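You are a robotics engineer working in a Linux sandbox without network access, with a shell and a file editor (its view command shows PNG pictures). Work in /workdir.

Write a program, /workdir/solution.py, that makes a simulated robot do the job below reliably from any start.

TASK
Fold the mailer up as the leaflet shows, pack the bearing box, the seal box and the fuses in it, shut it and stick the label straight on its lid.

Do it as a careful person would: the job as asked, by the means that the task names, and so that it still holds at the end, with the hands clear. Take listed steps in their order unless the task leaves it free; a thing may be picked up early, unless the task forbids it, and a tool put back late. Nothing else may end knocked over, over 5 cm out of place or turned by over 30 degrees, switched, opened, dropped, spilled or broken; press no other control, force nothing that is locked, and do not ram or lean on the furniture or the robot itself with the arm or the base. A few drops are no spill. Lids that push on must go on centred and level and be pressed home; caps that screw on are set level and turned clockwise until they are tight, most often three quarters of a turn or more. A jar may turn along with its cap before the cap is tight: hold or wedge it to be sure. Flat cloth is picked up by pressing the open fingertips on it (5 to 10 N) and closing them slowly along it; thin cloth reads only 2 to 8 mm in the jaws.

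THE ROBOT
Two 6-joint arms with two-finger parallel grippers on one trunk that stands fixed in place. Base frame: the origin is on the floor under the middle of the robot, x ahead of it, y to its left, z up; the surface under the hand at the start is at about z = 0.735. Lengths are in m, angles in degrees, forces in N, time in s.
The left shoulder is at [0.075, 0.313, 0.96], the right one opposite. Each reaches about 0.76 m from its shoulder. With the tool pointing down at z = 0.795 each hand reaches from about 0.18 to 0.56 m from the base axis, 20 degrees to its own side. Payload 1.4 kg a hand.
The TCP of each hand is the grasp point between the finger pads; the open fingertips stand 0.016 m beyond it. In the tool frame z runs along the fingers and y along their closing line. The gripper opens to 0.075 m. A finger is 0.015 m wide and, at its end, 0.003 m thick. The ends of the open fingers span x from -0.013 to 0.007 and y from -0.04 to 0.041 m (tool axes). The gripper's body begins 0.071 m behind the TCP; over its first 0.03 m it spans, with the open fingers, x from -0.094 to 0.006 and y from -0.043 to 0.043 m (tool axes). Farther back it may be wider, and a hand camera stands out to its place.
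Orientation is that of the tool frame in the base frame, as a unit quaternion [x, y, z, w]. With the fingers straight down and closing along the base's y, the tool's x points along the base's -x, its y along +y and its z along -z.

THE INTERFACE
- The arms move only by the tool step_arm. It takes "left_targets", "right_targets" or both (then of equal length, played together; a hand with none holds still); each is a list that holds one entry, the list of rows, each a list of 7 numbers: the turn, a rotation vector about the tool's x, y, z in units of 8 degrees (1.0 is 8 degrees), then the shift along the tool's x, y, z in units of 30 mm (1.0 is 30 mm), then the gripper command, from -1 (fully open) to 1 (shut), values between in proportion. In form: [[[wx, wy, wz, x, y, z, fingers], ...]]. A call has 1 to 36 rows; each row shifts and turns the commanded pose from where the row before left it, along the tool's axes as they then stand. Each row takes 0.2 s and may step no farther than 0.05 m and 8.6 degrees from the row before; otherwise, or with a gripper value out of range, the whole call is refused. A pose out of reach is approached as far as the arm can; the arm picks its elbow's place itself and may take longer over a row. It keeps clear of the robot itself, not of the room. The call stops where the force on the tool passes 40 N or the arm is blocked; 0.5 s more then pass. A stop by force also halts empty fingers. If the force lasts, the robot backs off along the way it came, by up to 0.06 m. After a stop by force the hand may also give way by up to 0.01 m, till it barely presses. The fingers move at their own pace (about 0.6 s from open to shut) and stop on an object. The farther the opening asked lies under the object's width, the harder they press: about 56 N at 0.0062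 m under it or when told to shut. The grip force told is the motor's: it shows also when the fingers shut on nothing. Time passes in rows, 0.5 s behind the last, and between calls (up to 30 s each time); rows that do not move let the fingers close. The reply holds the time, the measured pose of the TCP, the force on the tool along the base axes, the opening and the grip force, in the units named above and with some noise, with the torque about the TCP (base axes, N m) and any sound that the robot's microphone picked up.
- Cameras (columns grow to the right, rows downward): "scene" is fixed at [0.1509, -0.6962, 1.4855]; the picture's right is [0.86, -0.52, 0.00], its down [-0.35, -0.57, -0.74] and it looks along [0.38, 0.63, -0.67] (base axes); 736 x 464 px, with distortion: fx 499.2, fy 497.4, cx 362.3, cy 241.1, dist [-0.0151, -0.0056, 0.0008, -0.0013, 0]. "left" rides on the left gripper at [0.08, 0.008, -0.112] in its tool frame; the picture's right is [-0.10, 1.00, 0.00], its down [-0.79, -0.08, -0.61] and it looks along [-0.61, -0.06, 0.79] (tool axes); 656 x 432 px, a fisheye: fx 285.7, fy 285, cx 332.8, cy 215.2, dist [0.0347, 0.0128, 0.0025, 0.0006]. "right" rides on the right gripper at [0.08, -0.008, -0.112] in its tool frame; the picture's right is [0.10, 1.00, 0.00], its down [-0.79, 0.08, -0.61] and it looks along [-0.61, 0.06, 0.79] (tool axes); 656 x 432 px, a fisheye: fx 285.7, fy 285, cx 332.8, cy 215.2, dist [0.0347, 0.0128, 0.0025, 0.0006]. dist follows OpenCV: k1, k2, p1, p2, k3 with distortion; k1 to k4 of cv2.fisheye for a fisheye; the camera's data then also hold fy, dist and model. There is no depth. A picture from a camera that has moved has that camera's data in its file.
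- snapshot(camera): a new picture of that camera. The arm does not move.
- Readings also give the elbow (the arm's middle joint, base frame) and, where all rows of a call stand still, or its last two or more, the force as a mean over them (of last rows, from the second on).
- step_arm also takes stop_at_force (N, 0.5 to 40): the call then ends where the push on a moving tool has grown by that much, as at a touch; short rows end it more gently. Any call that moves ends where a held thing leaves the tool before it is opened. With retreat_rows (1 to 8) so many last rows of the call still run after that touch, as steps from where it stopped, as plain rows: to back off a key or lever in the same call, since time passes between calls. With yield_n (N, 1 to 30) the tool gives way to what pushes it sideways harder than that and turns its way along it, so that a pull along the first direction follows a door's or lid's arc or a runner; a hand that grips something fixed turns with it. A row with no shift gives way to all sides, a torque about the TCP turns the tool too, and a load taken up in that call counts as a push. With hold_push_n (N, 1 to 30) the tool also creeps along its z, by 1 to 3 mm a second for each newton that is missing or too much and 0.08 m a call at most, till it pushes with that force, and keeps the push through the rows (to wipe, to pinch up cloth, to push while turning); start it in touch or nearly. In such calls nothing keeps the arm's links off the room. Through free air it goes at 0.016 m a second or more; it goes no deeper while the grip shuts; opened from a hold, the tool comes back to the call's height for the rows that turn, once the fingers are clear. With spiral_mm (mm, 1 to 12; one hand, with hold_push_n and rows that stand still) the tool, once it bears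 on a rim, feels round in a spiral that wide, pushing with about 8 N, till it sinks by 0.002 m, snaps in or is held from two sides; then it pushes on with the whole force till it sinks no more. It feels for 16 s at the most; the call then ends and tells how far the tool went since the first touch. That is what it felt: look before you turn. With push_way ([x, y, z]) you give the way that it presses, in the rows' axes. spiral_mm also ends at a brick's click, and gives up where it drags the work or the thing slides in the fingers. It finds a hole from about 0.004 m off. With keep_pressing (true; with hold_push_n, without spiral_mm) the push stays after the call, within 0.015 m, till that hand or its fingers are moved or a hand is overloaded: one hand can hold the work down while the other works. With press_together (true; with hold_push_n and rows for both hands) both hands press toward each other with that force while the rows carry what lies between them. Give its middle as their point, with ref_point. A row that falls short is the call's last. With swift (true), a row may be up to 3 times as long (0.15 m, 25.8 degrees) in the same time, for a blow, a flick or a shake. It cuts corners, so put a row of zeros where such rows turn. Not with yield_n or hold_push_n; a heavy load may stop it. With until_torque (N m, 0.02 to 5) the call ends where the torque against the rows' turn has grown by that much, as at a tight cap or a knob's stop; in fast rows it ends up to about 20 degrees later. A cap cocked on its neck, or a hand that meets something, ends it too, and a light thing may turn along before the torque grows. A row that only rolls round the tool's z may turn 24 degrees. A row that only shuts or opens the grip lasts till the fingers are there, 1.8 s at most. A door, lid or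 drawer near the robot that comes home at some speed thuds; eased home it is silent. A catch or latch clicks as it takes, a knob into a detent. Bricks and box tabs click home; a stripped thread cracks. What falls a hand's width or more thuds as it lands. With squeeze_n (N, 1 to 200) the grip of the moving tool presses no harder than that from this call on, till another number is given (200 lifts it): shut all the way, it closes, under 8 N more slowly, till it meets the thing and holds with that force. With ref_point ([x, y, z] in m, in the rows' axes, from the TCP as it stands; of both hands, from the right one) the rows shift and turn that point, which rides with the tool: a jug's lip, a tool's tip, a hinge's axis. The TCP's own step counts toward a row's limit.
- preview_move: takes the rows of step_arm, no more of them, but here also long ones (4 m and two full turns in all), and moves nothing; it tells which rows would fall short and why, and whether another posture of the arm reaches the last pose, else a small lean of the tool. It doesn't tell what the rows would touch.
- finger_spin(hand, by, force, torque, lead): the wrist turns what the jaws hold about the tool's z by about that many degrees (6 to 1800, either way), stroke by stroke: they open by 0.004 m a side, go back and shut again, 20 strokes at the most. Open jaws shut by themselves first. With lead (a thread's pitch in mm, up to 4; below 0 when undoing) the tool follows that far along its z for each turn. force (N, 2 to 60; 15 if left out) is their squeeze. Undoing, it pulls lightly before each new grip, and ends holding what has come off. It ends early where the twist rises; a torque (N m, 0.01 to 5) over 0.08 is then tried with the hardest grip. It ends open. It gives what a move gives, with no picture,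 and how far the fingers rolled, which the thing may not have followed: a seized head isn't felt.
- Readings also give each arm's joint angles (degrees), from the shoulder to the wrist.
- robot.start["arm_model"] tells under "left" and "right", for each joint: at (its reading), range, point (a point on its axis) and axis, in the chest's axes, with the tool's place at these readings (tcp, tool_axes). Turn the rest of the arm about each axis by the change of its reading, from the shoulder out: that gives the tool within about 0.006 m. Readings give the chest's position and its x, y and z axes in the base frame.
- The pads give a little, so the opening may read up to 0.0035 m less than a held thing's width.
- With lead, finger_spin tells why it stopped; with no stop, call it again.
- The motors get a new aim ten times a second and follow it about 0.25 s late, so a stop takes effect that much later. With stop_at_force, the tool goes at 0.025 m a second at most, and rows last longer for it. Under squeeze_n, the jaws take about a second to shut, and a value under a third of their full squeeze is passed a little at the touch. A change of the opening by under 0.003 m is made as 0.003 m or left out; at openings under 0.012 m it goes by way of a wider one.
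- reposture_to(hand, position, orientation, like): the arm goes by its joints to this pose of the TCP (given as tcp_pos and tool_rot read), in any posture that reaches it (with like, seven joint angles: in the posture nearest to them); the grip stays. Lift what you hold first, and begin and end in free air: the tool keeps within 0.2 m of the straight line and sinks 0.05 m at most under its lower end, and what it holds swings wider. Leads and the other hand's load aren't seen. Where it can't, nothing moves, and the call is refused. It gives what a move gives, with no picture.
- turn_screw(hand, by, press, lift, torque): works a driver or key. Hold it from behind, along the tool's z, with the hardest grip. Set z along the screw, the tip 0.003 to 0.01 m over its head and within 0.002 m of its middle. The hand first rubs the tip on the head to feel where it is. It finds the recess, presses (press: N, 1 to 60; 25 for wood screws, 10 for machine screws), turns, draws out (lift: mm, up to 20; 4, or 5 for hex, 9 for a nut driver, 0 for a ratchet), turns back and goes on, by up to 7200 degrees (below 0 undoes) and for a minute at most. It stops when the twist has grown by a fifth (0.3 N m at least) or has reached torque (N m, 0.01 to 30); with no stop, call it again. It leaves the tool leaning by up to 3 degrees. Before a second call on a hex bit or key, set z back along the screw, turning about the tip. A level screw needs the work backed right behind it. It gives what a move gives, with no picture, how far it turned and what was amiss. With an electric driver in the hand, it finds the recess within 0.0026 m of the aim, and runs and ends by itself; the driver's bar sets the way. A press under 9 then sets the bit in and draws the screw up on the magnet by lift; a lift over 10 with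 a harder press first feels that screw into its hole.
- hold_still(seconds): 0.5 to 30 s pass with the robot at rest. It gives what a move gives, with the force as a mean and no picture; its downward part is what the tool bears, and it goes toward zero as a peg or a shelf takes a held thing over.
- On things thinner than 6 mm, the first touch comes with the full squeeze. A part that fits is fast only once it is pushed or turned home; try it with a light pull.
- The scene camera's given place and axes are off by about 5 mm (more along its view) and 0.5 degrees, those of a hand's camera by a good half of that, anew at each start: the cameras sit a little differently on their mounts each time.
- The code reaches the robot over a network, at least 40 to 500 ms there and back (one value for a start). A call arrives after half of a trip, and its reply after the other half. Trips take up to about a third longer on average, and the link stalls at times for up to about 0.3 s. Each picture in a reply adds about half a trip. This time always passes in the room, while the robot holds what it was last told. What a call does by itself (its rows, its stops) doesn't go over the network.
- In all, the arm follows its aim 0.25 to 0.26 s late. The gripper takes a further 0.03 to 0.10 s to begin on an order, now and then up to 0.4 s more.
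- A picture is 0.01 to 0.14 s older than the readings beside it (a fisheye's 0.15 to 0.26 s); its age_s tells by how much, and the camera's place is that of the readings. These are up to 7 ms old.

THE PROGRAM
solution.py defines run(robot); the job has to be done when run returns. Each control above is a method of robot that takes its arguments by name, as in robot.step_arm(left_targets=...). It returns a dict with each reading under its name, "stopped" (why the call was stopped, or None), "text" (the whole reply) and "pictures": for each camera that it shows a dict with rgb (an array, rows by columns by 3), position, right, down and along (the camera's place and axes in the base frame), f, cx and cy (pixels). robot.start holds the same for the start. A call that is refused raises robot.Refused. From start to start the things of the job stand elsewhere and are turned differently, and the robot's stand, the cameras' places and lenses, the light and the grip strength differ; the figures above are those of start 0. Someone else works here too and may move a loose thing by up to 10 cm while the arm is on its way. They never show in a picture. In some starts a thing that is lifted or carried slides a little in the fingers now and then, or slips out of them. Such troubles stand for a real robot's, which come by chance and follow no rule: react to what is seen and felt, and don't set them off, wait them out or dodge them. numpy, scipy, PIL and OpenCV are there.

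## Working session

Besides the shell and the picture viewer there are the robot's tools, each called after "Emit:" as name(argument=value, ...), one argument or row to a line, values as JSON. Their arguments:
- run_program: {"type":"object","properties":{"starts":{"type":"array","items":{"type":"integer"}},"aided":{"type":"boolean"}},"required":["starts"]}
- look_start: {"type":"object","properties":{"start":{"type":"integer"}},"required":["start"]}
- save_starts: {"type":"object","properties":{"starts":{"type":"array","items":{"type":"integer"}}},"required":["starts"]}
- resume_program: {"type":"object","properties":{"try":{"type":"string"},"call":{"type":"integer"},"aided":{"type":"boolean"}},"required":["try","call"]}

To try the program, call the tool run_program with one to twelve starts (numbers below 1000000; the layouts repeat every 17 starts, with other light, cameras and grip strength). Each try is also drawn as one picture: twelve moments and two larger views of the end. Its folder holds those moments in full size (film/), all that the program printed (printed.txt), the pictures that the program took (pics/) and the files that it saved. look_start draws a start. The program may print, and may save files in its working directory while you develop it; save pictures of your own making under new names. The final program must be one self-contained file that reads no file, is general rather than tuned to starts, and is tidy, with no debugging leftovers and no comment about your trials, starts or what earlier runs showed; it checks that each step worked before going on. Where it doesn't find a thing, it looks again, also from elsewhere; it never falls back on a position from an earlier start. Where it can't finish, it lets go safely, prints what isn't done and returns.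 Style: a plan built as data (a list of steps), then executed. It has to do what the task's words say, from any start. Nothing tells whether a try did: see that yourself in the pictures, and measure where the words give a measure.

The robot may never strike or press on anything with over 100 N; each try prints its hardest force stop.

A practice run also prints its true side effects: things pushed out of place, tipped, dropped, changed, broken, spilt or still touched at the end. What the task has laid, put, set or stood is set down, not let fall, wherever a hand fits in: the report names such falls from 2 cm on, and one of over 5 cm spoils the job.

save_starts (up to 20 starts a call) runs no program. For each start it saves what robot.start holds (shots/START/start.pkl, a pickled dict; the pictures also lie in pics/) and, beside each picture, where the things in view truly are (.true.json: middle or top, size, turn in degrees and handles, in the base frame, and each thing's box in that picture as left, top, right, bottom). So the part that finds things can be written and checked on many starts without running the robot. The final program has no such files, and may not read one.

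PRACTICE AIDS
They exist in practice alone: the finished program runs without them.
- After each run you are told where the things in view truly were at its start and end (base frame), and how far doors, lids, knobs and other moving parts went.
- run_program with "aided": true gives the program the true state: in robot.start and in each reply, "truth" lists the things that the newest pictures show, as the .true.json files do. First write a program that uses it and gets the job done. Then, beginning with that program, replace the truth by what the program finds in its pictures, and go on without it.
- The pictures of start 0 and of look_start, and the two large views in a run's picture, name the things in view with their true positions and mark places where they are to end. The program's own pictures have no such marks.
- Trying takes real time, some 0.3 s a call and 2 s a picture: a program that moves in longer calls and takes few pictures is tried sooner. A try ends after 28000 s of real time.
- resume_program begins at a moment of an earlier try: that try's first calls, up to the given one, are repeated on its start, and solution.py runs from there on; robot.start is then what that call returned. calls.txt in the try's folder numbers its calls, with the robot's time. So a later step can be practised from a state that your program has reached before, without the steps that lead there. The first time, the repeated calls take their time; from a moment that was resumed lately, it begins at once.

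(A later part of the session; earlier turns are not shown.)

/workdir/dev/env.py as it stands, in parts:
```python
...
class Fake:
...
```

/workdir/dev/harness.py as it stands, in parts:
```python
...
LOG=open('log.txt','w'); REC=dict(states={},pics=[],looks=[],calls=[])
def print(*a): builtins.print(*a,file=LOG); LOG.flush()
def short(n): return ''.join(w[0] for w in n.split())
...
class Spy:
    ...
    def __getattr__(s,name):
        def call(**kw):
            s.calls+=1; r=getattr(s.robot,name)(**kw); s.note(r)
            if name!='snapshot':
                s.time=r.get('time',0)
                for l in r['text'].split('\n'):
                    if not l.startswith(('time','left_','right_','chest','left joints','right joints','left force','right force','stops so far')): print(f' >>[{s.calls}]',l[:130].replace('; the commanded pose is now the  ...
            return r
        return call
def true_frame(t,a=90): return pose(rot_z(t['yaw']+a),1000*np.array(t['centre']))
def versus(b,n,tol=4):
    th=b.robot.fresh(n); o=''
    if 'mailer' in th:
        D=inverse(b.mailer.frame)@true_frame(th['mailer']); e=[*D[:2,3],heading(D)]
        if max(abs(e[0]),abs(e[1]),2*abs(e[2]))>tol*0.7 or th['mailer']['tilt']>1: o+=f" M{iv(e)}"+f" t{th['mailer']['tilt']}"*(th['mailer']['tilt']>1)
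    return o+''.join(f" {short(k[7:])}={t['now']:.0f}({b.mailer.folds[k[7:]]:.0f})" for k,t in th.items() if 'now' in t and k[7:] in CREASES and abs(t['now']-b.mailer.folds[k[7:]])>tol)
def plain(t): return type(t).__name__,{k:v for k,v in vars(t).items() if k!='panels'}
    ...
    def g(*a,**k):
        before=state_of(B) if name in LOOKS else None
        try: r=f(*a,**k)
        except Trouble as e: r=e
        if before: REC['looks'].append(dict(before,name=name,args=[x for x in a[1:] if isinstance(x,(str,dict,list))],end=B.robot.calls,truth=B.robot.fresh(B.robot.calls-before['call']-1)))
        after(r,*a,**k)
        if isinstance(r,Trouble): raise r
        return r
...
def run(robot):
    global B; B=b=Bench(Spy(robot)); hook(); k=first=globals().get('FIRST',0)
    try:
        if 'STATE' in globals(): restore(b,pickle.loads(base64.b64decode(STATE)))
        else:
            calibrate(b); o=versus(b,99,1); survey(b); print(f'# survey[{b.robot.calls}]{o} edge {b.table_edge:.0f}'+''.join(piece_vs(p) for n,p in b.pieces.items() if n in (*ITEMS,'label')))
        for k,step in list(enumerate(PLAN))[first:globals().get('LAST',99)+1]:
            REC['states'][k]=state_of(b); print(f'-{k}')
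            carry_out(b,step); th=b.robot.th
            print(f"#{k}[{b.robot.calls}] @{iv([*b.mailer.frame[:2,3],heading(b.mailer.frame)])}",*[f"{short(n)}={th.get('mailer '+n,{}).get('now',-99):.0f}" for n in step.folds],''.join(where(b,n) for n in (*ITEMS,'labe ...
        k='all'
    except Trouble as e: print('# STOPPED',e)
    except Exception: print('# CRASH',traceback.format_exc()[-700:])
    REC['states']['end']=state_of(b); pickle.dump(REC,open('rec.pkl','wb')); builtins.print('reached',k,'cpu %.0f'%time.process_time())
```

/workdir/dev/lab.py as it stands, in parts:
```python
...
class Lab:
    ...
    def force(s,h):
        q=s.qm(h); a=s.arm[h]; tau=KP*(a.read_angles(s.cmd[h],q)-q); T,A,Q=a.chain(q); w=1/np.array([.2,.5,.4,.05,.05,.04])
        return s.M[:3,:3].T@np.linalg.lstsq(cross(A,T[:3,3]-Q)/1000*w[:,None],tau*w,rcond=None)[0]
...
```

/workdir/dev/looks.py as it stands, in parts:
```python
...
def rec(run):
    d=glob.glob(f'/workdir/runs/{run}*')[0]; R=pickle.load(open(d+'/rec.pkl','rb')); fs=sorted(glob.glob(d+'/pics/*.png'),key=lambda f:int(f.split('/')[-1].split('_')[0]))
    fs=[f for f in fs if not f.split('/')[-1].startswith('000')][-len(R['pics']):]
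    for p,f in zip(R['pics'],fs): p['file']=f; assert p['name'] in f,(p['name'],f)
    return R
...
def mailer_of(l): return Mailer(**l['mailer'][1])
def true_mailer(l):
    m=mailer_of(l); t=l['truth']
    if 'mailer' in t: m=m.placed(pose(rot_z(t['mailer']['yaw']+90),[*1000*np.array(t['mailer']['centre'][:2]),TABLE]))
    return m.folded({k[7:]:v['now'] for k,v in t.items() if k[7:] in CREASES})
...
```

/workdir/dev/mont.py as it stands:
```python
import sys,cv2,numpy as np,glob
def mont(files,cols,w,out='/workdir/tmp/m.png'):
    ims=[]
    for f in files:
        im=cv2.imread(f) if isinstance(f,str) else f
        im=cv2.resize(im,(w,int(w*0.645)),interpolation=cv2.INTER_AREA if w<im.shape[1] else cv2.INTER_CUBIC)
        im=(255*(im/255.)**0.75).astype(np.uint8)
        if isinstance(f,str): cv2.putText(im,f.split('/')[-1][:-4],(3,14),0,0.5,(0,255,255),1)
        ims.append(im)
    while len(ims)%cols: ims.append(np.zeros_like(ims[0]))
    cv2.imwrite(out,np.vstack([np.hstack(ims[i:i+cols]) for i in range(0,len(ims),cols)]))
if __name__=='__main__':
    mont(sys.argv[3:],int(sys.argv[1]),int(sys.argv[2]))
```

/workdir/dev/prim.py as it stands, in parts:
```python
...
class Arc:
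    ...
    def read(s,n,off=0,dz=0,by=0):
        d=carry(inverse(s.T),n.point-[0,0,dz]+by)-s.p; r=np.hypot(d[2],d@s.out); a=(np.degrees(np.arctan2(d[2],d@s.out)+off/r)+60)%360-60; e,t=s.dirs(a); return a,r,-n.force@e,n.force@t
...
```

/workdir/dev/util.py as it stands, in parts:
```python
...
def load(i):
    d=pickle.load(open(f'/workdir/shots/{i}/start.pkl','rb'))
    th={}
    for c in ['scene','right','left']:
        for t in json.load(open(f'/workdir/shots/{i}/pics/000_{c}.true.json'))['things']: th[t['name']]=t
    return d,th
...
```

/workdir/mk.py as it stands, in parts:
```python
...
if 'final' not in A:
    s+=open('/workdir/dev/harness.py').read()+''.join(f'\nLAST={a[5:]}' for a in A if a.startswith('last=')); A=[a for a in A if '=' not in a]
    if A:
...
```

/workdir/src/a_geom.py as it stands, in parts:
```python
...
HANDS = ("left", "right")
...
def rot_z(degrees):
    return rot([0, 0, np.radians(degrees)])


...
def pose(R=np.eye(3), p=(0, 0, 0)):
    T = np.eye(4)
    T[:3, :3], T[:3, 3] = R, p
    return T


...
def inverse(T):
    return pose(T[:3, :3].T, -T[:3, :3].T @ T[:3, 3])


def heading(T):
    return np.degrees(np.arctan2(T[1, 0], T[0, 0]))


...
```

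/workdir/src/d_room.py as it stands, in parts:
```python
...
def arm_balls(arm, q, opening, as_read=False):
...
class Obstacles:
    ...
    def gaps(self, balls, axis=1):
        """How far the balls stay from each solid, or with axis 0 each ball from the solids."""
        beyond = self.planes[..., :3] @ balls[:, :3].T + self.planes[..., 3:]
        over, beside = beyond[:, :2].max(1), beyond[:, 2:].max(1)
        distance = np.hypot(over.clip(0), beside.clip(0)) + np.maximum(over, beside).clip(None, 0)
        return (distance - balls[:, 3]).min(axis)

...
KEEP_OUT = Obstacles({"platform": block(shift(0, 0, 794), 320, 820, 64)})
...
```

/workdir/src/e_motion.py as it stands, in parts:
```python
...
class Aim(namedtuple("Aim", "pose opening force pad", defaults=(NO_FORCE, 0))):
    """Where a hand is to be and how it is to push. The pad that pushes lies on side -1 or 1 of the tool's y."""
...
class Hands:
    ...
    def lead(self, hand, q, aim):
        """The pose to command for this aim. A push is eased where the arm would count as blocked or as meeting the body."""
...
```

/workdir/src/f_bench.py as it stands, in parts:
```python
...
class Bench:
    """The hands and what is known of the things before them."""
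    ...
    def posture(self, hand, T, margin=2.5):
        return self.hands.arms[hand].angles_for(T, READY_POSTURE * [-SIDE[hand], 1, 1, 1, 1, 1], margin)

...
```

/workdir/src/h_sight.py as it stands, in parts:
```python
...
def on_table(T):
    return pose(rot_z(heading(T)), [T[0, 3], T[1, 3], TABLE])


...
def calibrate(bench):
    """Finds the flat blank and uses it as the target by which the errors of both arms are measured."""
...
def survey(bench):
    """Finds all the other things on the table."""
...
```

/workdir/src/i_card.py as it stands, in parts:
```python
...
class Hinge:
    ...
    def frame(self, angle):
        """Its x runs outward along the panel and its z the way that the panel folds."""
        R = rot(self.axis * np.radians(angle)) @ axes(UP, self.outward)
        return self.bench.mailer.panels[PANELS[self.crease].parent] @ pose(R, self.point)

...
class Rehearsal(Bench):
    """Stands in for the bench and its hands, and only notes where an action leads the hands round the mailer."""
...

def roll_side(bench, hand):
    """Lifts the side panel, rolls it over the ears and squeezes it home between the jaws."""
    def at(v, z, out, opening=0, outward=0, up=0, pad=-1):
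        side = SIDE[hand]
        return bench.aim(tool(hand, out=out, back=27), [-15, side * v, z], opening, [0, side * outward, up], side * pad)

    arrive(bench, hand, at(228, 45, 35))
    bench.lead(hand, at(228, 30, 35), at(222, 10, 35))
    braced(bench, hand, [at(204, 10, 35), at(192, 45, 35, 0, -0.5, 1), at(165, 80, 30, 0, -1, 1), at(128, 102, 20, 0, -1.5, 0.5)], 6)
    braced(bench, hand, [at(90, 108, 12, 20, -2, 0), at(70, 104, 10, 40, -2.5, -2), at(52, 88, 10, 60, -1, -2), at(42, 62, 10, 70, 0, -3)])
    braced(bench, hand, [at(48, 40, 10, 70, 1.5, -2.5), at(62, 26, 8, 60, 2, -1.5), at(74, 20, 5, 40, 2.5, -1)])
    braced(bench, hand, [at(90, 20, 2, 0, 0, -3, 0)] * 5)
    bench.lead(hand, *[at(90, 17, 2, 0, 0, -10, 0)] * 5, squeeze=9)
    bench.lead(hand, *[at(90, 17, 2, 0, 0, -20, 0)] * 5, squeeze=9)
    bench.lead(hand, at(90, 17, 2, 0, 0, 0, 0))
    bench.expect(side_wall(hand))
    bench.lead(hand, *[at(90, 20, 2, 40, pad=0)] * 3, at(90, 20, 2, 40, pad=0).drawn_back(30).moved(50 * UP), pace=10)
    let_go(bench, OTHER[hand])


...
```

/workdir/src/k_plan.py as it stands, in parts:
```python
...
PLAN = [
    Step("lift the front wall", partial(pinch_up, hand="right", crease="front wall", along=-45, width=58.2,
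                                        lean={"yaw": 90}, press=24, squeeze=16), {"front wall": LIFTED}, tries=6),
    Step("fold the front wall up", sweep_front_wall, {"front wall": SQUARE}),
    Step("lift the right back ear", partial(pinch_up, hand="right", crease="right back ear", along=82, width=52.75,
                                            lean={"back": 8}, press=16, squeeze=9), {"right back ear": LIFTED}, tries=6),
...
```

```bash
cd /workdir && python - <<'E'
import re
s=open('dev/harness.py').read()
s=s.replace("""def true_frame(t,a=90): return pose(rot_z(t['yaw']+a),1000*np.array(t['centre']))""",
"""def true_frame(t,a=90): return getattr(B,'off',np.eye(4))@pose(rot_z(t['yaw']+a),1000*np.array(t['centre']))""")
s=s.replace("""calibrate(b); o=versus(b,99,1); survey(b)""","""calibrate(b); o=versus(b,99,1)
            if 'mailer' in b.robot.th: b.off=b.mailer.frame@inverse(on_table(true_frame(b.robot.th['mailer'])))
            survey(b)""")
s=s.replace("""print(f' >>[{s.calls}]',l[:130].replace('; the commanded pose is now the measured one',''))""","""print(f' >>[{s.calls}]',brief(l))""")
s=s.replace("""def print(*a): builtins.print(*a,file=LOG); LOG.flush()""","""def print(*a): builtins.print(*[re.sub('^[a-z ]+: ','!',x) if isinstance(x,str) else x for x in a if not re.match('[a-z ]+: (stopped|a place was)',str(x))],file=LOG); LOG.flush()
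def brief(l):
    for a,b in (('; the commanded.*',''),(' hand out of reach, approached as far as the arm can.*?\\\\(',' OOR('),("the arm would meet the robot's ",''),('stopped in row ','STOP r'),('the force on the tool passed its limit at ',''),(' \\\\(the readings are.*',''),('the arm was | hand| \\\\(hand on something outside\\\\)',''),('short by ','')): l=re.sub(a,b,l)
    return l[:70]""")
s=s.replace("if max(abs(e[0]),abs(e[1]),2*abs(e[2]))>tol*0.7","if max(abs(e[0]),abs(e[1]),2*abs(e[2]))>tol*0.9")
s=s.replace("abs(t['now']-b.mailer.folds[k[7:]])>tol)","abs(t['now']-b.mailer.folds[k[7:]])>tol+3)")
open('dev/harness.py','w').write(s)
E
python - <<'E'
import pickle,numpy as np
for i in range(17):
    s=pickle.load(open(f'/workdir/shots/{i}/start.pkl','rb'))
    m=s['arm_model']['right']
    print(i,s['chest position'],np.round(m['point'][0],4),np.round(m['point'][1],4))
E
cat dev/e30.py; cat tmp/b3.py; ./lg 065_start3 0 | head -30
```

```text
0 [-0.0001, 0.0, 0.9601] [ 0.06   -0.3    -0.0409] [ 0.0772 -0.2898  0.    ]
1 [0.0, 0.0001, 0.9601] [ 0.06   -0.3    -0.0409] [ 0.0777 -0.2906  0.    ]
2 [0.0001, 0.0002, 0.9601] [ 0.06   -0.3    -0.0409] [ 0.0796 -0.2959  0.    ]
3 [0.0, 0.0001, 0.9602] [ 0.06   -0.3    -0.0409] [ 0.0743 -0.286   0.    ]
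4 [0.0001, -0.0, 0.9601] [ 0.06   -0.3    -0.0409] [ 0.077  -0.2894  0.    ]
5 [-0.0, 0.0002, 0.9599] [ 0.06   -0.3    -0.0409] [ 0.0774 -0.3099  0.    ]
6 [-0.0002, -0.0, 0.9598] [ 0.06   -0.3    -0.0409] [ 0.0772 -0.2898  0.    ]
7 [0.0001, -0.0001, 0.9602] [ 0.06   -0.3    -0.0409] [ 0.0734 -0.2851  0.    ]
8 [0.0001, -0.0002, 0.96] [ 0.06   -0.3    -0.0409] [ 0.0785 -0.2924  0.    ]
9 [-0.0002, 0.0002, 0.9599] [ 0.06   -0.3    -0.0409] [ 0.0794 -0.2953  0.    ]
10 [-0.0001, 0.0, 0.96] [ 0.06   -0.3    -0.0409] [ 0.0762 -0.2883  0.    ]
11 [-0.0, -0.0, 0.9601] [ 0.06   -0.3    -0.0409] [ 0.0785 -0.2925  0.    ]
12 [-0.0, 0.0, 0.96] [ 0.06   -0.3    -0.0409] [ 0.0746 -0.2864  0.    ]
13 [0.0, 0.0001, 0.9598] [ 0.06   -0.3    -0.0409] [ 0.0788 -0.2933  0.    ]
14 [-0.0, 0.0001, 0.9601] [ 0.06   -0.3    -0.0409] [ 0.0777 -0.2908  0.    ]
15 [0.0002, 0.0, 0.9601] [ 0.06   -0.3    -0.0409] [ 0.0775 -0.2904  0.    ]
16 [-0.0001, -0.0, 0.9599] [ 0.06   -0.3    -0.0409] [ 0.0732 -0.285   0.    ]

import pickle
def run(robot):
    H=Hands(robot); rng=np.random.default_rng(1); out=[]
    def row(A,B):
        s=TIP@inverse(A)@B@inverse(TIP); return np.r_[np.degrees(rotvec(s[:3,:3]))/8,s[:3,3]/30,1].tolist()
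    for h in HANDS:
        o=OTHER[h]; H.move(30,**{o:[Aim(pose(tool(o,back=5),[300,SIDE[o]*520,930]),0)],h:[Aim(pose(tool(h,back=15),[380,SIDE[h]*200,920]),0)]})
        for k in range(110):
            lean=rng.uniform([-60,-10,0],[110,55,55]); y=SIDE[h]*rng.uniform(-120,350); z=rng.uniform(690,840); R=tool(h,*lean)
            P=[H.command[h]]+[pose(R,[x,y,z]) for x in np.arange(470,190,-8)]
            try: r=robot.preview_move(**{h+'_targets':[[row(a,b) for a,b in zip(P,P[1:])]]})['text']
            except robot.Refused as e: r='REF '+str(e)
            out.append((h,lean,P,r))
    pickle.dump(out,open('prev.pkl','wb')); print(out[0][3][:600])
exec(open('/workdir/dev/env.py').read())
out=pickle.load(open('tmp/body.pkl','rb')); b=layout(0); S=pickle.load(open('runs/057_start0/rec.pkl','rb'))['states'][10]
for share in (0,1):
 for wr in (0,1):
  Bs=[]
  for h,q,T,_ in out:
    a=b.hands.arms[h]; a.errors=S['errors'][h]*np.r_[[wr]*6,[share]*12]; Bs.append(arm_balls(a,q,0))
  Bs=np.array(Bs)
  def f(p,full=0):
    x,z0,z1,cx,cy,rc,rw,rk,rf,mx,mz=p; B=Bs.copy(); B[:,-14,3]=rc; B[:,-1,3]=rw; B[:,-3:-1,3]=rk; B[:,-4,3]=rf
    O=Obstacles({'p':block(shift(0,0,z0),2*x,820,z1-z0),'c':block(shift(0,0,z1),2*cx,2*cy,900),**{s:block(shift(75,313*s,z1),2*mx,2*mx,mz-z1) for s in (1,-1)}})
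    g=O.gaps(B.reshape(-1,4),0).reshape(len(B),-1)
    return (g.min(1),g.argmin(1)-g.shape[1],B[np.arange(len(B)),g.argmin(1)]) if full else np.r_[g.min(1),(p-p0)/8]
  p0=np.array([150,790,865,30,60,25,40,40,40,45,960.]); r=least_squares(f,p0,loss='soft_l1',f_scale=3,diff_step=1e-3); g,k,P=f(r.x,1); print(share,wr,r.cost.round(),r.x.round(),np.percentile(g,[0,5,25,75,95,100]))
  if share==0 and wr==1:
    for i in np.argsort(-abs(g))[:10]: print('  ',out[i][0],g[i].round(),k[i],P[i].round())

  [56] l85,115,26 d0,0,-2 F0,1,1 w0.0 go M12,2,1
glance[57] M12,1,1
  [58] r-2,-125,28 d-2,0,-0 F0,0,-0 w0.0 go M12,1,1
glance[59] M12,2,1
  [60] l125,79,34 d-1,0,1 F0,0,-1 w0.0 r-15,-133,33 d1,-2,-1 F0,1,-2 w0.0 slide_mailer M17,-7,-9
  [61] l-20,265,176 d0,0,1 F0,0,-1 w0.0 go M1,4,5
  [62] r-20,-264,175 d0,1,0 F0,0,0 w0.0 go M1,4,5
insp[65] M11,3,1
  [66] r-48,-47,36 d1,-2,-2 F-1,0,2 w72.2 go M11,3,1
glance[67] M11,4,1
  [68] r-67,-43,2 d-1,2,1 F0,0,-11 w71.9 pinch_up M11,4,1
  [69] r-67,-45,1 d-2,0,-1 F1,0,-12 w60.8 pinch_up M10,4,1
>[70] right hand out of reach, approached as far as the arm can: row 4 (row 4: the arm would meet the robot's body; short by 0.012 m and
  [70] r-91,-46,-3 d0,0,-0 F0,0,-0 w60.8 pinch_up M10,4,1
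ft the front wall: a place was out of reach
>[71] stopped in row 6 (right hand): the arm was blocked (hand on something outside)
  [71] r-90,-45,3 d0,0,0 F0,0,-2 w74.7 back_off M11,4,1
  [72] r-32,-265,170 d-3,-1,-5 F0,0,1 w16.4 go M11,3,1
insp[75] M12,3,1
  [76] r-54,-47,31 d-6,-2,-7 F-1,0,4 w72.2 go M12,3,1
glance[77] M12,3,1
  [78] r-72,-45,1 d-5,0,-1 F1,0,-9 w71.9 pinch_up M12,3,1
  [79] r-69,-44,1 d-4,1,-1 F1,0,-12 w60.8 pinch_up M9,4,1
>[80] right hand out of reach, approached as far as the arm can: row 3 (row 3: the arm would meet the robot's body; short by 0.008 m and
  [80] r-91,-45,-2 d0,0,-0 F0,0,-0 w60.8 pinch_up M9,4,1
ft the front wall: a place was out of reach
>[81] stopped in row 3 (right hand): the force on the tool passed its limit at 40 N (the readings are from after the stop); the commande
  [81] r-87,-45,2 d0,0,0 F0,0,-2 w64.8 back_off M9,4,-0
  [82] r-28,-266,169 d0,-2,-6 F0,1,-1 w0.0 go M9,4,-0
```

```bash
cd /workdir && cat dev/env.py; sed -n 68,72p runs/065_start3/calls.txt | cut -c1-600; ls runs/065_start3; cat dev/looks.py | head -30
```

```text
import sys,pickle,glob,json
sys.path.insert(0,'/workdir/dev')
from util import load,loadpic,runpics
for f in sorted(glob.glob('/workdir/src/*.py')): exec(compile(open(f).read(),f,'exec'))
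np.set_printoptions(precision=2,suppress=True,linewidth=180)
def truth(r): return {t['name']:t for t in r.get('truth',[])}
def readpose(l,h): return pose(Rotation.from_quat(l[h+'_tool_rot']).as_matrix(),1000*np.array(l[h+'_tcp_pos']))@TIP
from mont import mont
def draw(data,p,things,camera=None,crop=0):
    im=cv2.resize(data['rgb'][:,:,::-1],None,fx=2,fy=2,interpolation=cv2.INTER_CUBIC); camera=p.camera if camera is None else camera
    im[cv2.resize(p.clear,None,fx=2,fy=2)<0.5]//=2; allp=[]
    for t in things:
        e=visible_edges(t,camera[:3,3]); px=p.project(e.points,camera)*2+0.5; allp.append(px)
        for q,o in zip(px,e.outline): cv2.circle(im,tuple(np.int32(q.clip(-999,9999)*16)),20,(0,0,255) if o else (255,80,0),-1,cv2.LINE_AA,4)
    if crop:
        px=np.vstack(allp).clip(0,im.shape[1::-1]); c=(px.min(0)+px.max(0))/2; w=max(np.ptp(px[:,0]),np.ptp(px[:,1])/.645)*crop+20; im=cv2.getRectSubPix(im,(int(w),int(w*.645)),tuple(c))
    return im
LEAF=[(720,-125,-5),(655,-146,-13),(623,-61,16),(654,13,-4),(708,7,6),(780,7,0),(790,-157,1),(653,29,-18),(646,-99,1),(680,-147,2),(843,-45,-12),(763,-149,2),(694,-107,-12),(685,-88,6),(684,16,9),(655,-176,8),(740,-43,-14)]
class Fake:
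    Refused=Exception
    def __init__(s,i): s.start,s.th=load(i)
def layout(i):
    """a bench with the true layout"""
    b=Bench(Fake(i)); th=b.robot.th; c=lambda n:1000*np.array(th[n]['centre'][:2]); P=lambda n,z,a=0:pose(rot_z(th[n]['yaw']+a),[*c(n),z])
    b.mailer=Mailer(P('mailer',TABLE,90)); b.unseen={}; b.table_edge={5:275,6:275,11:275,10:330}.get(i,LEAF[i][0]-500)
    for n in ITEMS: b.pieces[n]=Piece(P(n,TABLE+9),n)
    d=c('fuses')-c('seal box'); b.pieces['board']=Piece(pose(rot_z(np.degrees(np.arctan2(d[1],d[0]))+90),[*c('seal box'),TABLE]),'board')
    b.pieces['label']=Piece(P('label',810,90),'label'); b.pieces['feeder']=Piece(P('label',TABLE,90)@shift(43,0,0),'feeder')
    b.pieces['leaflet']=Leaflet(pose(rot_z(LEAF[i][2]),[*LEAF[i][:2],TABLE]),'leaflet')
    b.label_lean=label_lean(b); return b
68 135.9 s step_arm
69 137.4 s step_arm
70 138.9 s step_arm
71 140.9 s step_arm
72 145.0 s step_arm
calls.txt
film
film.png
log.txt
pics
printed.txt
rec.pkl
solution.py
# offline replay of recorded looks
exec(open('/workdir/dev/env.py').read())
def short(n): return ''.join(w[0] for w in n.split())
def rec(run):
    d=glob.glob(f'/workdir/runs/{run}*')[0]; R=pickle.load(open(d+'/rec.pkl','rb')); fs=sorted(glob.glob(d+'/pics/*.png'),key=lambda f:int(f.split('/')[-1].split('_')[0]))
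    fs=[f for f in fs if not f.split('/')[-1].startswith('000')][-len(R['pics']):]
    for p,f in zip(R['pics'],fs): p['file']=f; assert p['name'] in f,(p['name'],f)
    return R
def pics_of(R,l):
    P=[p for p in R['pics'] if l['call']<p['call']<=l['end']]; D=[loadpic(p['file']) for p in P]
    return D,[Picture(d,p['camera'],np.float64(p['balls'])) for d,p in zip(D,P)]
def mailer_of(l): return Mailer(**l['mailer'][1])
def true_mailer(l):
    m=mailer_of(l); t=l['truth']
    if 'mailer' in t: m=m.placed(pose(rot_z(t['mailer']['yaw']+90),[*1000*np.array(t['mailer']['centre'][:2]),TABLE]))
    return m.folded({k[7:]:v['now'] for k,v in t.items() if k[7:] in CREASES})
def sheet(D,P,things,crop=1.1,w=500):
    return np.hstack([cv2.resize(draw(d,p,things,crop=crop),(w,int(w*.645)),interpolation=cv2.INTER_AREA) for d,p in zip(D,P)])
if __name__=='__main__' and len(sys.argv)>2:
    R=rec(sys.argv[1]); rows=[]
    for c in sys.argv[2:]:
        l=[l for l in R['looks'] if l['end']==int(c)][0]; D,P=pics_of(R,l); r=sheet(D[:3],P[:3],[true_mailer(l)]); rows.append(np.pad(r,((0,0),(0,1500-r.shape[1]),(0,0))))
    cv2.imwrite('/workdir/tmp/m.png',np.vstack(rows))
```

```bash
cd /workdir && export OMP_NUM_THREADS=1 OPENBLAS_NUM_THREADS=1 && cat >> dev/looks.py <<'E'
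def bench_at(run,S):
    b=Bench(Fake(int(glob.glob(f'/workdir/runs/{run}*')[0].split('start')[-1])%17)); mk=lambda p:globals()[p[0]](**p[1])
    for h in HANDS: b.hands.arms[h].errors=S['errors'][h]; b.hands.aims[h]=Aim(*S['aims'][h])
    for k,v in S['hands'].items(): setattr(b.hands,k,dict(v))
    b.mailer=mk(S['mailer']); b.pieces={n:mk(p) for n,p in S['pieces'].items()}; vars(b).update(S['rest']); return b
def look_at(R,c): return [l for l in R['looks'] if l['end']==c][0]
E
cat > tmp/q.py <<'E'
exec(open('/workdir/dev/looks.py').read())
R=rec('065_start3'); b=bench_at('065_start3',look_at(R,67)); a=b.hands.arms['right']; print(np.degrees(a.errors[:6]),np.degrees(a.errors[12:15]),a.errors[15:],b.mailer.frame[:2,3])
r=Rehearsal(b,PLAN[0].action)
for aim in r.noted['right'][::2]:
    aim=aim._replace(pose=b.mailer.frame@aim.pose); q,m=b.posture('right',aim.pose); c=b.hands.lead('right',q,aim); Bl=arm_balls(a,b.hands.led['right'],aim.opening,as_read=True); g=KEEP_OUT.gaps(Bl,0)
    print(aim.pose[:3,3].round(),aim.force.round(),c[:3,3].round(),np.degrees(b.hands.led['right']).round(),g.min().round(),Bl[g.argmin()].round())
E
python tmp/q.py
```

```text
[-0.3   0.23  0.24  6.66  0.5  -4.97] [-0.33 -1.36 -0.01] [15.21  2.42 -7.51] [340.47 -35.27]
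[260. -86. 771.] [0. 0. 0.] [253. -58. 774.] [ 57.  22. 125.  24.  91. -34.] 28.0 [199.  26. 846.  11.]
[260. -86. 739.] [0. 0. 0.] [252. -58. 742.] [ 57.  28. 126.  17.  91. -33.] 27.0 [198.  27. 814.  11.]
[260. -86. 733.] [0. 0. 0.] [252. -58. 736.] [ 57.  29. 127.  16.  91. -33.] 27.0 [198.  27. 808.  11.]
[263. -86. 736.] [  0.   0. -10.] [236. -73. 724.] [ 56.  31. 127.  17.  89. -33.] 25.0 [196. -20. 793.  11.]
[263. -86. 736.] [  0.   0. -10.] [236. -73. 724.] [ 56.  31. 127.  17.  89. -33.] 25.0 [196. -20. 793.  11.]
[260. -86. 736.] [  0.   0. -24.] [202. -96. 707.] [ 57.  33. 130.  19.  85. -32.] 6.0 [177. -93. 799.  11.]
[260. -86. 739.] [ -1.  -0. -24.] [202. -94. 709.] [ 54.  35. 126.  24.  81. -35.] 13.0 [180. -90. 781.  11.]
[260. -86. 745.] [ -2.  -0. -24.] [214. -86. 710.] [ 50.  41. 116.  34.  75. -41.] 32.0 [202.   5. 786.  11.]
[262. -86. 750.] [ -4.  -0. -23.] [231. -77. 707.] [ 47.  48. 105.  44.  71. -48.] 55.0 [226.  12. 785.  11.]
[265. -86. 755.] [ -4.  -0. -20.] [248. -70. 704.] [ 43.  57.  91.  55.  67. -55.] 80.0 [250.  19. 784.  11.]
[267. -86. 758.] [ -5.  -0. -18.] [255. -68. 702.] [ 42.  62.  84.  62.  66. -58.] 86.0 [ 118. -247.  992.   48.]
[263. -86. 753.] [ -3.  -0. -14.] [247. -70. 719.] [ 45.  51.  97.  51.  69. -51.] 72.0 [241.  -2. 785.   9.]
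[259. -86. 749.] [0. 0. 0.] [254. -63. 746.] [ 48.  38. 108.  41.  76. -44.] 57.0 [228.  24. 828.  11.]
[259. -87. 789.] [0. 0. 0.] [255. -61. 789.] [ 51.  27. 113.  40.  82. -40.] 46.0 [216. -28. 863.  11.]
```

```bash
cd /workdir && ./lg 065_start1 0 | grep -v ' go ' | sed 's/ M-[45],-[123],-\?[01]$//' | cut -c1-110 | sed -n 5,52p
```

```text
insp[66]
glance[68]
  [69] r-67,-45,6 d-1,0,4 F1,0,-12 w72.0 pinch_up
  [70] r-66,-45,5 d-1,0,3 F1,0,-13 w62.6 pinch_up M-6,-2,-0
  [71] r-59,-45,6 d0,0,4 F1,-1,-28 w62.6 pinch_up M-6,-2,-0
  [72] r-61,-46,6 d2,-1,4 F1,0,-26 w59.1 pinch_up M-6,-2,-0
  [73] r-57,-44,4 d-3,1,1 F-4,0,-18 w48.3 pinch_up M-7,-2,-0 fw=11(-0)
  [74] r-51,-44,48 d0,1,0 F0,0,1 w69.5 pinch_up M-5,-3,-0 fw=11(-0)
insp[78]
glance[80]
  [81] r-68,-45,6 d-1,0,4 F1,0,-13 w72.0 pinch_up
  [82] r-66,-44,5 d-2,1,3 F1,-1,-13 w66.7 pinch_up
  [83] r-59,-45,6 d0,0,4 F1,0,-27 w62.8 pinch_up M-6,-2,-0
>[84] stopped in row 1 (right hand): the force on the tool passed its limit at 40 N (the readings are from aft
  [84] r-84,-50,6 d0,0,0 F0,0,-0 w59.8 pinch_up M-3,-4,-0
ft the front wall: stopped in row 1 (right hand): the force on the tool passed its limit at 40 N (the readings
  [85] r-87,-47,53 d-1,3,-4 F0,0,4 w74.7 back_off M-3,-4,-0
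insp[89]
glance[91]
  [92] r-71,-39,5 d-4,6,3 F2,-1,-13 w72.2 pinch_up
  [93] r-67,-39,5 d-2,6,3 F2,-1,-13 w69.7 pinch_up
>[94] stopped in row 3 (right hand): the force on the tool passed its limit at 40 N (the readings are from aft
  [94] r-87,-44,6 d0,0,-0 F0,0,-0 w64.9 pinch_up
ft the front wall: stopped in row 3 (right hand): the force on the tool passed its limit at 40 N (the readings
  [95] r-86,-42,53 d2,2,-3 F0,0,3 w75.0 back_off
insp[99]
glance[101]
  [102] r-68,-40,6 d-2,5,4 F1,-1,-12 w71.5 pinch_up
  [103] r-65,-40,5 d0,5,3 F2,-1,-13 w69.5 pinch_up
  [104] r-58,-42,4 d1,3,1 F1,-1,-27 w66.0 pinch_up M-6,-3,-0
>[105] stopped in row 1 (right hand): the force on the tool passed its limit at 40 N (the readings are from af
  [105] r-83,-46,5 d0,0,0 F0,0,-0 w63.0 pinch_up M-5,-4,1
ft the front wall: stopped in row 1 (right hand): the force on the tool passed its limit at 40 N (the readings
  [106] r-87,-44,53 d-2,2,-1 F0,0,3 w74.7 back_off M-5,-5,1
insp[110]
glance[112]
  [113] r-71,-42,5 d-5,3,3 F1,-1,-11 w72.2 pinch_up
  [114] r-67,-42,5 d-3,3,3 F2,-1,-12 w64.6 pinch_up
  [115] r-60,-43,5 d-2,2,3 F1,-1,-27 w61.0 pinch_up M-6,-2,-1
>[116] stopped in row 1 (right hand): the force on the tool passed its limit at 40 N (the readings are from af
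  [116] r-84,-48,6 d0,0,0 F0,0,-0 w57.7 pinch_up M-3,-3,0
ft the front wall: stopped in row 1 (right hand): the force on the tool passed its limit at 40 N (the readings
  [117] r-88,-46,50 d-1,2,-6 F0,0,6 w73.1 back_off M-2,-4,0
insp[121]
glance[123]
  [124] r-71,-41,5 d-5,4,3 F2,-1,-13 w72.5 pinch_up
  [125] r-66,-40,5 d-2,5,3 F2,-1,-15 w59.1 pinch_up M-6,-2,-1
  [126] r-63,-43,3 d-5,2,1 F1,-1,-28 w56.6 pinch_up
```

```bash
cd /workdir && export OMP_NUM_THREADS=1 OPENBLAS_NUM_THREADS=1 && cat > tmp/q.py <<'E'
exec(open('/workdir/dev/looks.py').read())
for run in ('065_start4','065_start8','065_start1'):
  R=rec(run); prev=None; print(run)
  for l in R['looks']:
    if l['name']=='inspect' and 'mailer' in l['truth']:
        f=lambda F:'%.0f,%.0f,%.0f'%(F[0,3],F[1,3],heading(F))
        if not l['args']: print(' ',l['end'],'from',prev and f(prev.frame),'goal',f(mailer_of(l).frame),'true',f(true_mailer(l).frame),'fw %.0f'%mailer_of(l).folds['front wall'])
    if 'mailer' in l['truth']: prev=true_mailer(l)
E
python tmp/q.py; grep survey runs/065_start[48]/log.txt; grep slide_mailer runs/065_start4/log.txt | head -6
```

```text
065_start4
  112 from 356,-20,37 goal 370,-65,-0 true 355,-62,11 fw -0
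  122 from 355,-62,11 goal 370,-65,-0 true 357,-63,10 fw -4
  132 from 357,-63,10 goal 370,-65,-0 true 357,-64,9 fw -11
  142 from 357,-64,9 goal 370,-65,-0 true 357,-64,9 fw -11
  152 from 357,-64,9 goal 370,-65,0 true 357,-64,8 fw -11
  174 from 354,-66,8 goal 370,-65,0 true 355,-66,7 fw 6
  184 from 355,-66,7 goal 370,-65,-0 true 356,-66,7 fw 5
  194 from 356,-66,7 goal 370,-65,-0 true 356,-66,7 fw 5
  204 from 356,-66,7 goal 370,-65,-0 true 356,-66,7 fw 5
  214 from 356,-66,7 goal 370,-65,-0 true 357,-66,7 fw 4
  310 from 358,-67,8 goal 370,-65,0 true 365,-64,0 fw 84
  357 from 356,-61,3 goal 370,-65,0 true 365,-62,0 fw 85
  377 from 360,-67,-3 goal 400,-65,0 true 398,-63,0 fw 85
  408 from 392,-58,-1 goal 410,-50,0 true 410,-46,0 fw 85
065_start8
  66 from 331,-167,-17 goal 350,-95,-0 true 348,-98,-4 fw -1
  223 from 338,-117,1 goal 400,-65,10 true 403,-65,10 fw 84
  254 from 399,-68,8 goal 400,-50,0 true 406,-47,1 fw 88
  392 from 413,-53,0 goal 400,-35,10 true 411,-33,10 fw 90
  417 from 416,-32,9 goal 400,-50,0 true 410,-45,1 fw 90
065_start1
  66 from 297,-127,1 goal 360,-80,-10 true 344,-90,-8 fw 0
  143 from 341,-95,-7 goal 370,-65,-0 true 357,-69,-4 fw 23
  276 from 349,-61,-3 goal 400,-50,0 true 393,-52,-1 fw 84
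  306 from 377,-43,-6 goal 400,-50,0 true 395,-52,0 fw 83
  357 from 376,-35,-12 goal 400,-50,0 true 396,-54,0 fw 86
runs/065_start4/log.txt:# survey[101] M1,1,0 edge 228
runs/065_start8/log.txt:# survey[55] M4,5,1 edge 173 sb:3,0,0,0 f:4,0,0,0 l:9,-1,0,0
    [107] l120,-2,33 d-2,1,-0 F0,0,-1 w0.0 r-91,-143,33 d0,0,-0 F0,0,-1 w0.0 slide_mailer M-26,-32,-26
    [117] l37,117,34 d-2,-1,1 F0,0,-1 w0.0 r-11,-124,33 d-1,3,0 F0,-1,-0 w0.0 slide_mailer rfe=0(-7) rbe=0(-8) lbe=0(-7)
    [127] l34,118,35 d-2,-1,1 F0,0,-2 w0.0 r-9,-126,33 d0,1,-1 F0,0,-1 w0.0 slide_mailer M1,-1,-1 rfe=0(-7) rbe=0(-5)
    [137] l32,121,34 d-1,0,1 F0,0,-2 w0.0 r-7,-124,32 d-1,2,-1 F0,-1,1 w0.0 slide_mailer rfe=0(-7) lbe=0(-4)
    [147] l31,121,35 d-1,-1,1 F0,0,-2 w0.0 r-7,-123,34 d0,2,-0 F0,0,-0 w0.0 slide_mailer rfe=0(-5)
    [169] l31,122,33 d-1,-2,1 F0,0,-2 w0.0 r-1,-123,32 d0,1,-1 F0,0,-1 w0.0 slide_mailer lbe=0(-7)
```

View /workdir/runs/065_start4/film.png

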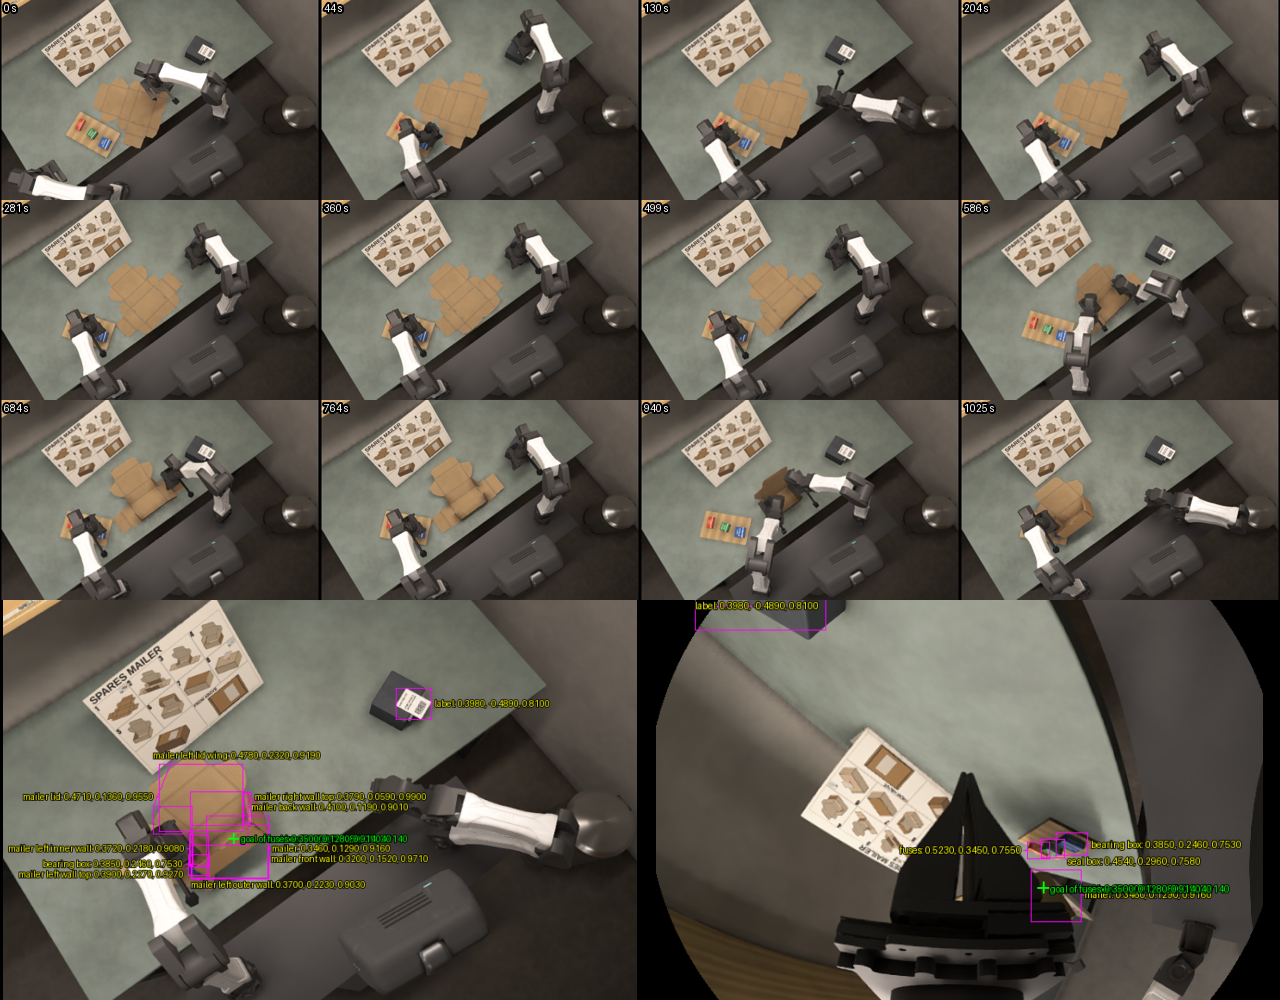

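```bash
cd /workdir && (./lg 065_start4 10; ./lg 065_start4 11| head -32; echo; ./lg 065_start1 10 | head -30;  echo; ./lg 065_start8 10; ./lg 065_start8 11) | grep -v ' go\|pull_mailer\|^glance\|^insp.\{0,18\}$' | sed 's/ [lr][fb]e=[-0-9]*([-0-9]*)//g; s/ [fb]w=[-0-9]*([-0-9]*)//g;s/roll_side//;s/([-0-9]*)//g' | cut -c3-135
```

```text
[370] l-62,37,38 d-2,-3,-1 F0,0,1 w2.5 close_on_card
[372] l-63,59,81 d-1,-1,-1 F0,0,1 w26.4 let_go
[380] r66,-88,34 d-2,2,-2 F0,0,1 w2.2 close_on_card
[381] r28,-92,27 d-6,2,-2 F3,0,-7 w2.2 raise_back_wall M-6,1,-1
[384] l-16,221,10 d-1,-1,0 F0,0,0 w0.0  M-1,5,-0
[385] l-16,122,105 d-1,-6,3 F0,-1,0 w0.0 r34,-88,27 d-6,2,-2 F3,1,-9 w2.2  M-1,4,-0 lwt=7 liw=7
[386] l-18,41,58 d-3,-1,-4 F0,1,-1 w70.2 r34,-88,27 d-6,2,-2 F4,1,-9 w2.2  M-4,2,2 low=90 lwt=74 liw=27
[387] l-14,75,20 d1,1,0 F1,2,-3 w40.1 r34,-88,27 d-5,2,-2 F4,0,-9 w2.2  M-3,5,1 low=89 lwt=89 liw=75
[388] l-13,95,19 d2,5,-1 F0,-1,-4 w8.6 r33,-87,27 d-6,4,-2 F5,1,-10 w2.2  M-1,7,-0 row=10 low=90 lwt=72 liw=108
[389] l-13,95,20 d2,5,3 F1,-1,-13 w8.6  M-1,7,-0 row=10 low=90 lwt=72 liw=108
[390] l-14,95,19 d1,5,2 F1,-1,-23 w8.6  M-2,7,-0 row=10 low=90 lwt=72 liw=108
[391] l-13,95,19 d2,5,2 F1,-1,-3 w8.6  M-1,7,-0 row=10 low=90 lwt=72 liw=108
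[392] l-29,90,95 d-1,-1,-2 F1,0,-3 w39.7  M-1,7,-0 row=10 lwt=72 liw=107
[393] r9,-94,66 d-2,3,2 F4,1,-3 w26.2 let_go M-1,9,-0 row=10 lwt=72 liw=106
sp[398] lwt=72
398] @391,-59,-2 low=90 

[401] l-59,37,37 d1,-3,-2 F0,0,-0 w2.6 close_on_card lwt=72 liw=106
[403] l-62,58,80 d1,-2,-2 F0,0,1 w26.3 let_go M0,4,0 lwt=72 liw=106
[411] l7,87,32 d2,-3,-2 F0,0,-1 w8.5 close_on_card lwt=72 liw=108
[412] l7,86,33 d2,-4,-1 F0,0,-10 w8.5 bear_down lwt=72 liw=108
[415] r-17,-220,10 d-2,2,0 F-1,-1,2 w0.0  lwt=72 liw=108
[416] r-15,-122,105 d0,6,3 F-1,0,2 w0.0 l6,86,32 d2,-4,-2 F0,0,-9 w8.5  row=69 rwt=8 riw=7 lwt=72 liw=109
[417] r-19,-42,61 d-4,0,-1 F0,0,-2 w68.6 l6,87,33 d2,-3,-1 F-1,0,-9 w8.5  row=90 rwt=80 riw=16 lwt=71 liw=109
[418] r-18,-76,21 d-3,-2,1 F1,-2,-3 w40.6 l7,87,33 d3,-3,-1 F-1,2,-9 w8.5  row=89 rwt=88 riw=77 lwt=71 liw=109
[419] r-19,-92,20 d-4,-2,-0 F1,1,-5 w8.4 l6,85,33 d2,-5,-1 F-1,1,-9 w8.5  row=90 rwt=68 riw=112 lwt=71 liw=109
[420] r-19,-91,19 d-4,-1,2 F2,1,-14 w9.0  row=90 rwt=68 riw=112 lwt=71 liw=109
[421] r-22,-91,12 d-7,-1,-5 F0,0,-20 w9.2  row=90 rwt=77 riw=104 lwt=71 liw=109
[422] r-19,-93,14 d-4,-3,-3 F0,1,0 w9.2  row=90 rwt=77 riw=103 lwt=71 liw=109
[423] r-30,-90,98 d-2,1,2 F1,0,-3 w40.2  rwt=76 riw=103 lwt=71 liw=109
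[424] l-19,89,71 d0,-1,-4 F0,0,1 w26.2 let_go M-21,16,4 t12 rwt=76 riw=103 lwt=65 liw=87


[269] l-58,36,39 d3,-4,0 F-1,1,1 w2.5 close_on_card
[271] l-63,59,81 d0,-1,-1 F0,0,0 w25.8 let_go M-7,-2,-1
[279] r66,-89,23 d-2,1,-13 F0,-1,2 w2.1 close_on_card M-4,2,-2
[280] r32,-92,21 d-2,2,-8 F-5,-2,-2 w2.1 raise_back_wall M-9,3,-6 t2 row=4
[283] l-17,220,8 d-2,-2,-2 F0,1,1 w0.0  M-9,4,-4 t2 row=4 low=14
[284] l-15,123,104 d0,-5,2 F0,0,2 w0.0 r36,-90,21 d-2,2,-8 F-5,-2,-2 w2.1  M-9,4,-4 t3 row=4 low=72 lwt=6 liw=5
[285] l-18,49,55 d-3,7,-7 F-1,0,-1 w69.0 r37,-91,21 d-1,2,-9 F-7,-3,0 w2.1  M-10,4,-3 row=4 low=90 lwt=68 liw=42
[286] l-17,81,16 d-2,7,-4 F0,2,-1 w39.6 r37,-92,20 d0,1,-9 F-7,-3,2 w2.1  M-9,4,-3 row=4 low=90 lwt=68 liw=100
[287] l-22,96,12 d-7,6,-8 F0,-1,-2 w8.5 r37,-90,21 d-1,3,-8 F-6,-2,-1 w2.1  M-12,4,-2 row=4 low=90 lwt=71 liw=109
[288] l-23,95,9 d-8,5,-8 F0,0,-9 w9.0  M-12,4,-2 row=4 low=90 lwt=71 liw=110
[289] l-23,96,7 d-8,6,-10 F0,0,-19 w9.2  M-12,4,-2 row=4 low=90 lwt=70 liw=110
[290] l-22,96,7 d-7,6,-10 F0,-1,1 w9.2  M-12,4,-2 row=5 low=90 lwt=70 liw=110
[291] l-28,89,96 d0,-2,-1 F0,0,1 w39.6  M-14,6,-1 t3 row=8 low=52 lwt=40 liw=65
[292] r9,-97,55 d0,2,-9 F-11,-4,13 w26.2 let_go M-22,6,-4 row=11 low=51 lwt=40 liw=64
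sp[297] M-5,-2,-0 lwt=40 liw=64


[216] l-59,38,38 d2,-2,-1 F0,0,0 w2.7 close_on_card M7,2,0
[218] l-62,60,80 d1,0,-2 F0,0,0 w26.2 let_go M3,-1,0
[226] r69,-94,29 d1,-4,-7 F0,1,-2 w2.0 close_on_card M7,-1,1
[227] r34,-101,24 d0,-6,-5 F-5,-1,1 w2.0 raise_back_wall M2,-1,-1 row=11
[230] l-15,218,8 d0,-4,-2 F-1,3,4 w0.0  M5,3,1
[231] l-15,122,101 d0,-6,-1 F0,0,2 w0.0 r39,-95,24 d0,-6,-6 F-3,0,-2 w2.0  M5,3,-0 low=69 lwt=7 liw=6
[232] l-17,41,58 d-2,-1,-4 F0,1,-1 w70.0 r39,-95,24 d0,-6,-6 F-3,-1,-1 w2.0  M-1,-1,4 low=90 lwt=72 liw=29
[233] l-12,73,20 d3,-1,0 F0,2,-2 w40.5 r40,-95,24 d0,-6,-6 F-3,-1,-1 w2.0  M3,2,2 low=89 lwt=88 liw=76
[234] l-12,92,19 d3,2,-1 F0,0,-3 w8.5 r40,-93,24 d0,-4,-5 F-4,-1,-1 w2.0  M3,5,1 low=90 lwt=71 liw=109
[235] l-12,92,19 d3,2,2 F0,-1,-12 w9.2  M3,5,1 low=90 lwt=72 liw=108
236] heard: click, click
[236] l-14,92,9 d1,2,-8 F-1,1,-17 w9.5  M3,5,1 low=90 lwt=82 liw=99
[237] l-12,92,8 d3,2,-9 F-2,1,4 w9.2  M3,4,1 low=90 lwt=82 liw=99
[238] l-28,91,93 d0,0,-4 F0,0,0 w39.4  M3,4,1
[239] r13,-101,62 d1,-5,-3 F-4,-1,4 w26.2 let_go M3,5,1
sp[244] M6,3,0 liw=98
244] @393,-71,8 low=90 

[247] l-57,38,36 d0,-2,-3 F0,0,0 w2.4 close_on_card M6,3,0
[249] l-58,59,79 d0,-1,-4 F0,0,1 w26.2 let_go M6,3,1
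[257] l7,86,33 d2,-4,-1 F0,0,-0 w8.8 close_on_card M4,0,1
[258] l8,85,34 d3,-5,-0 F0,0,-10 w8.8 bear_down M4,0,1
[261] r-14,-225,6 d1,-3,-4 F1,2,-1 w0.0  M4,2,1
[262] r-12,-126,101 d3,2,-1 F1,2,-1 w0.0 l8,88,33 d3,-4,-1 F0,0,-9 w8.8  M4,2,1 row=67 riw=7 rwt=8
[263] r-16,-49,54 d-1,-7,-8 F0,1,-2 w70.4 l9,88,33 d4,-3,-1 F0,0,-9 w8.8  M4,2,0 row=90 riw=11 rwt=92
[264] r-15,-73,18 d0,1,-2 F1,-3,-2 w40.5 l8,87,34 d4,-4,-0 F-1,2,-9 w8.8  M4,1,0 row=89 riw=62 rwt=98
[265] r-14,-93,17 d1,-3,-3 F-1,0,-1 w8.5 l9,86,33 d4,-5,-1 F0,0,-9 w8.8  M4,0,0 row=90 riw=108 rwt=72
[266] r-14,-93,16 d1,-3,-1 F1,1,-12 w9.2  M4,0,0 row=90 riw=107 rwt=73
267] heard: click, click
[267] r-17,-93,10 d-2,-3,-7 F-2,0,-16 w9.5  M4,0,0 row=90 riw=99 rwt=81
[268] r-14,-94,12 d1,-4,-5 F-1,1,1 w9.2  M4,0,0 row=90 riw=99 rwt=81
[269] r-28,-93,92 d1,-2,-5 F-1,0,2 w40.1  M4,0,0
[270] l-16,92,72 d3,0,-3 F-2,1,4 w25.8 let_go M4,0,0
sp[275] M4,3,0
275] @402,-55,-0 row=90 
```

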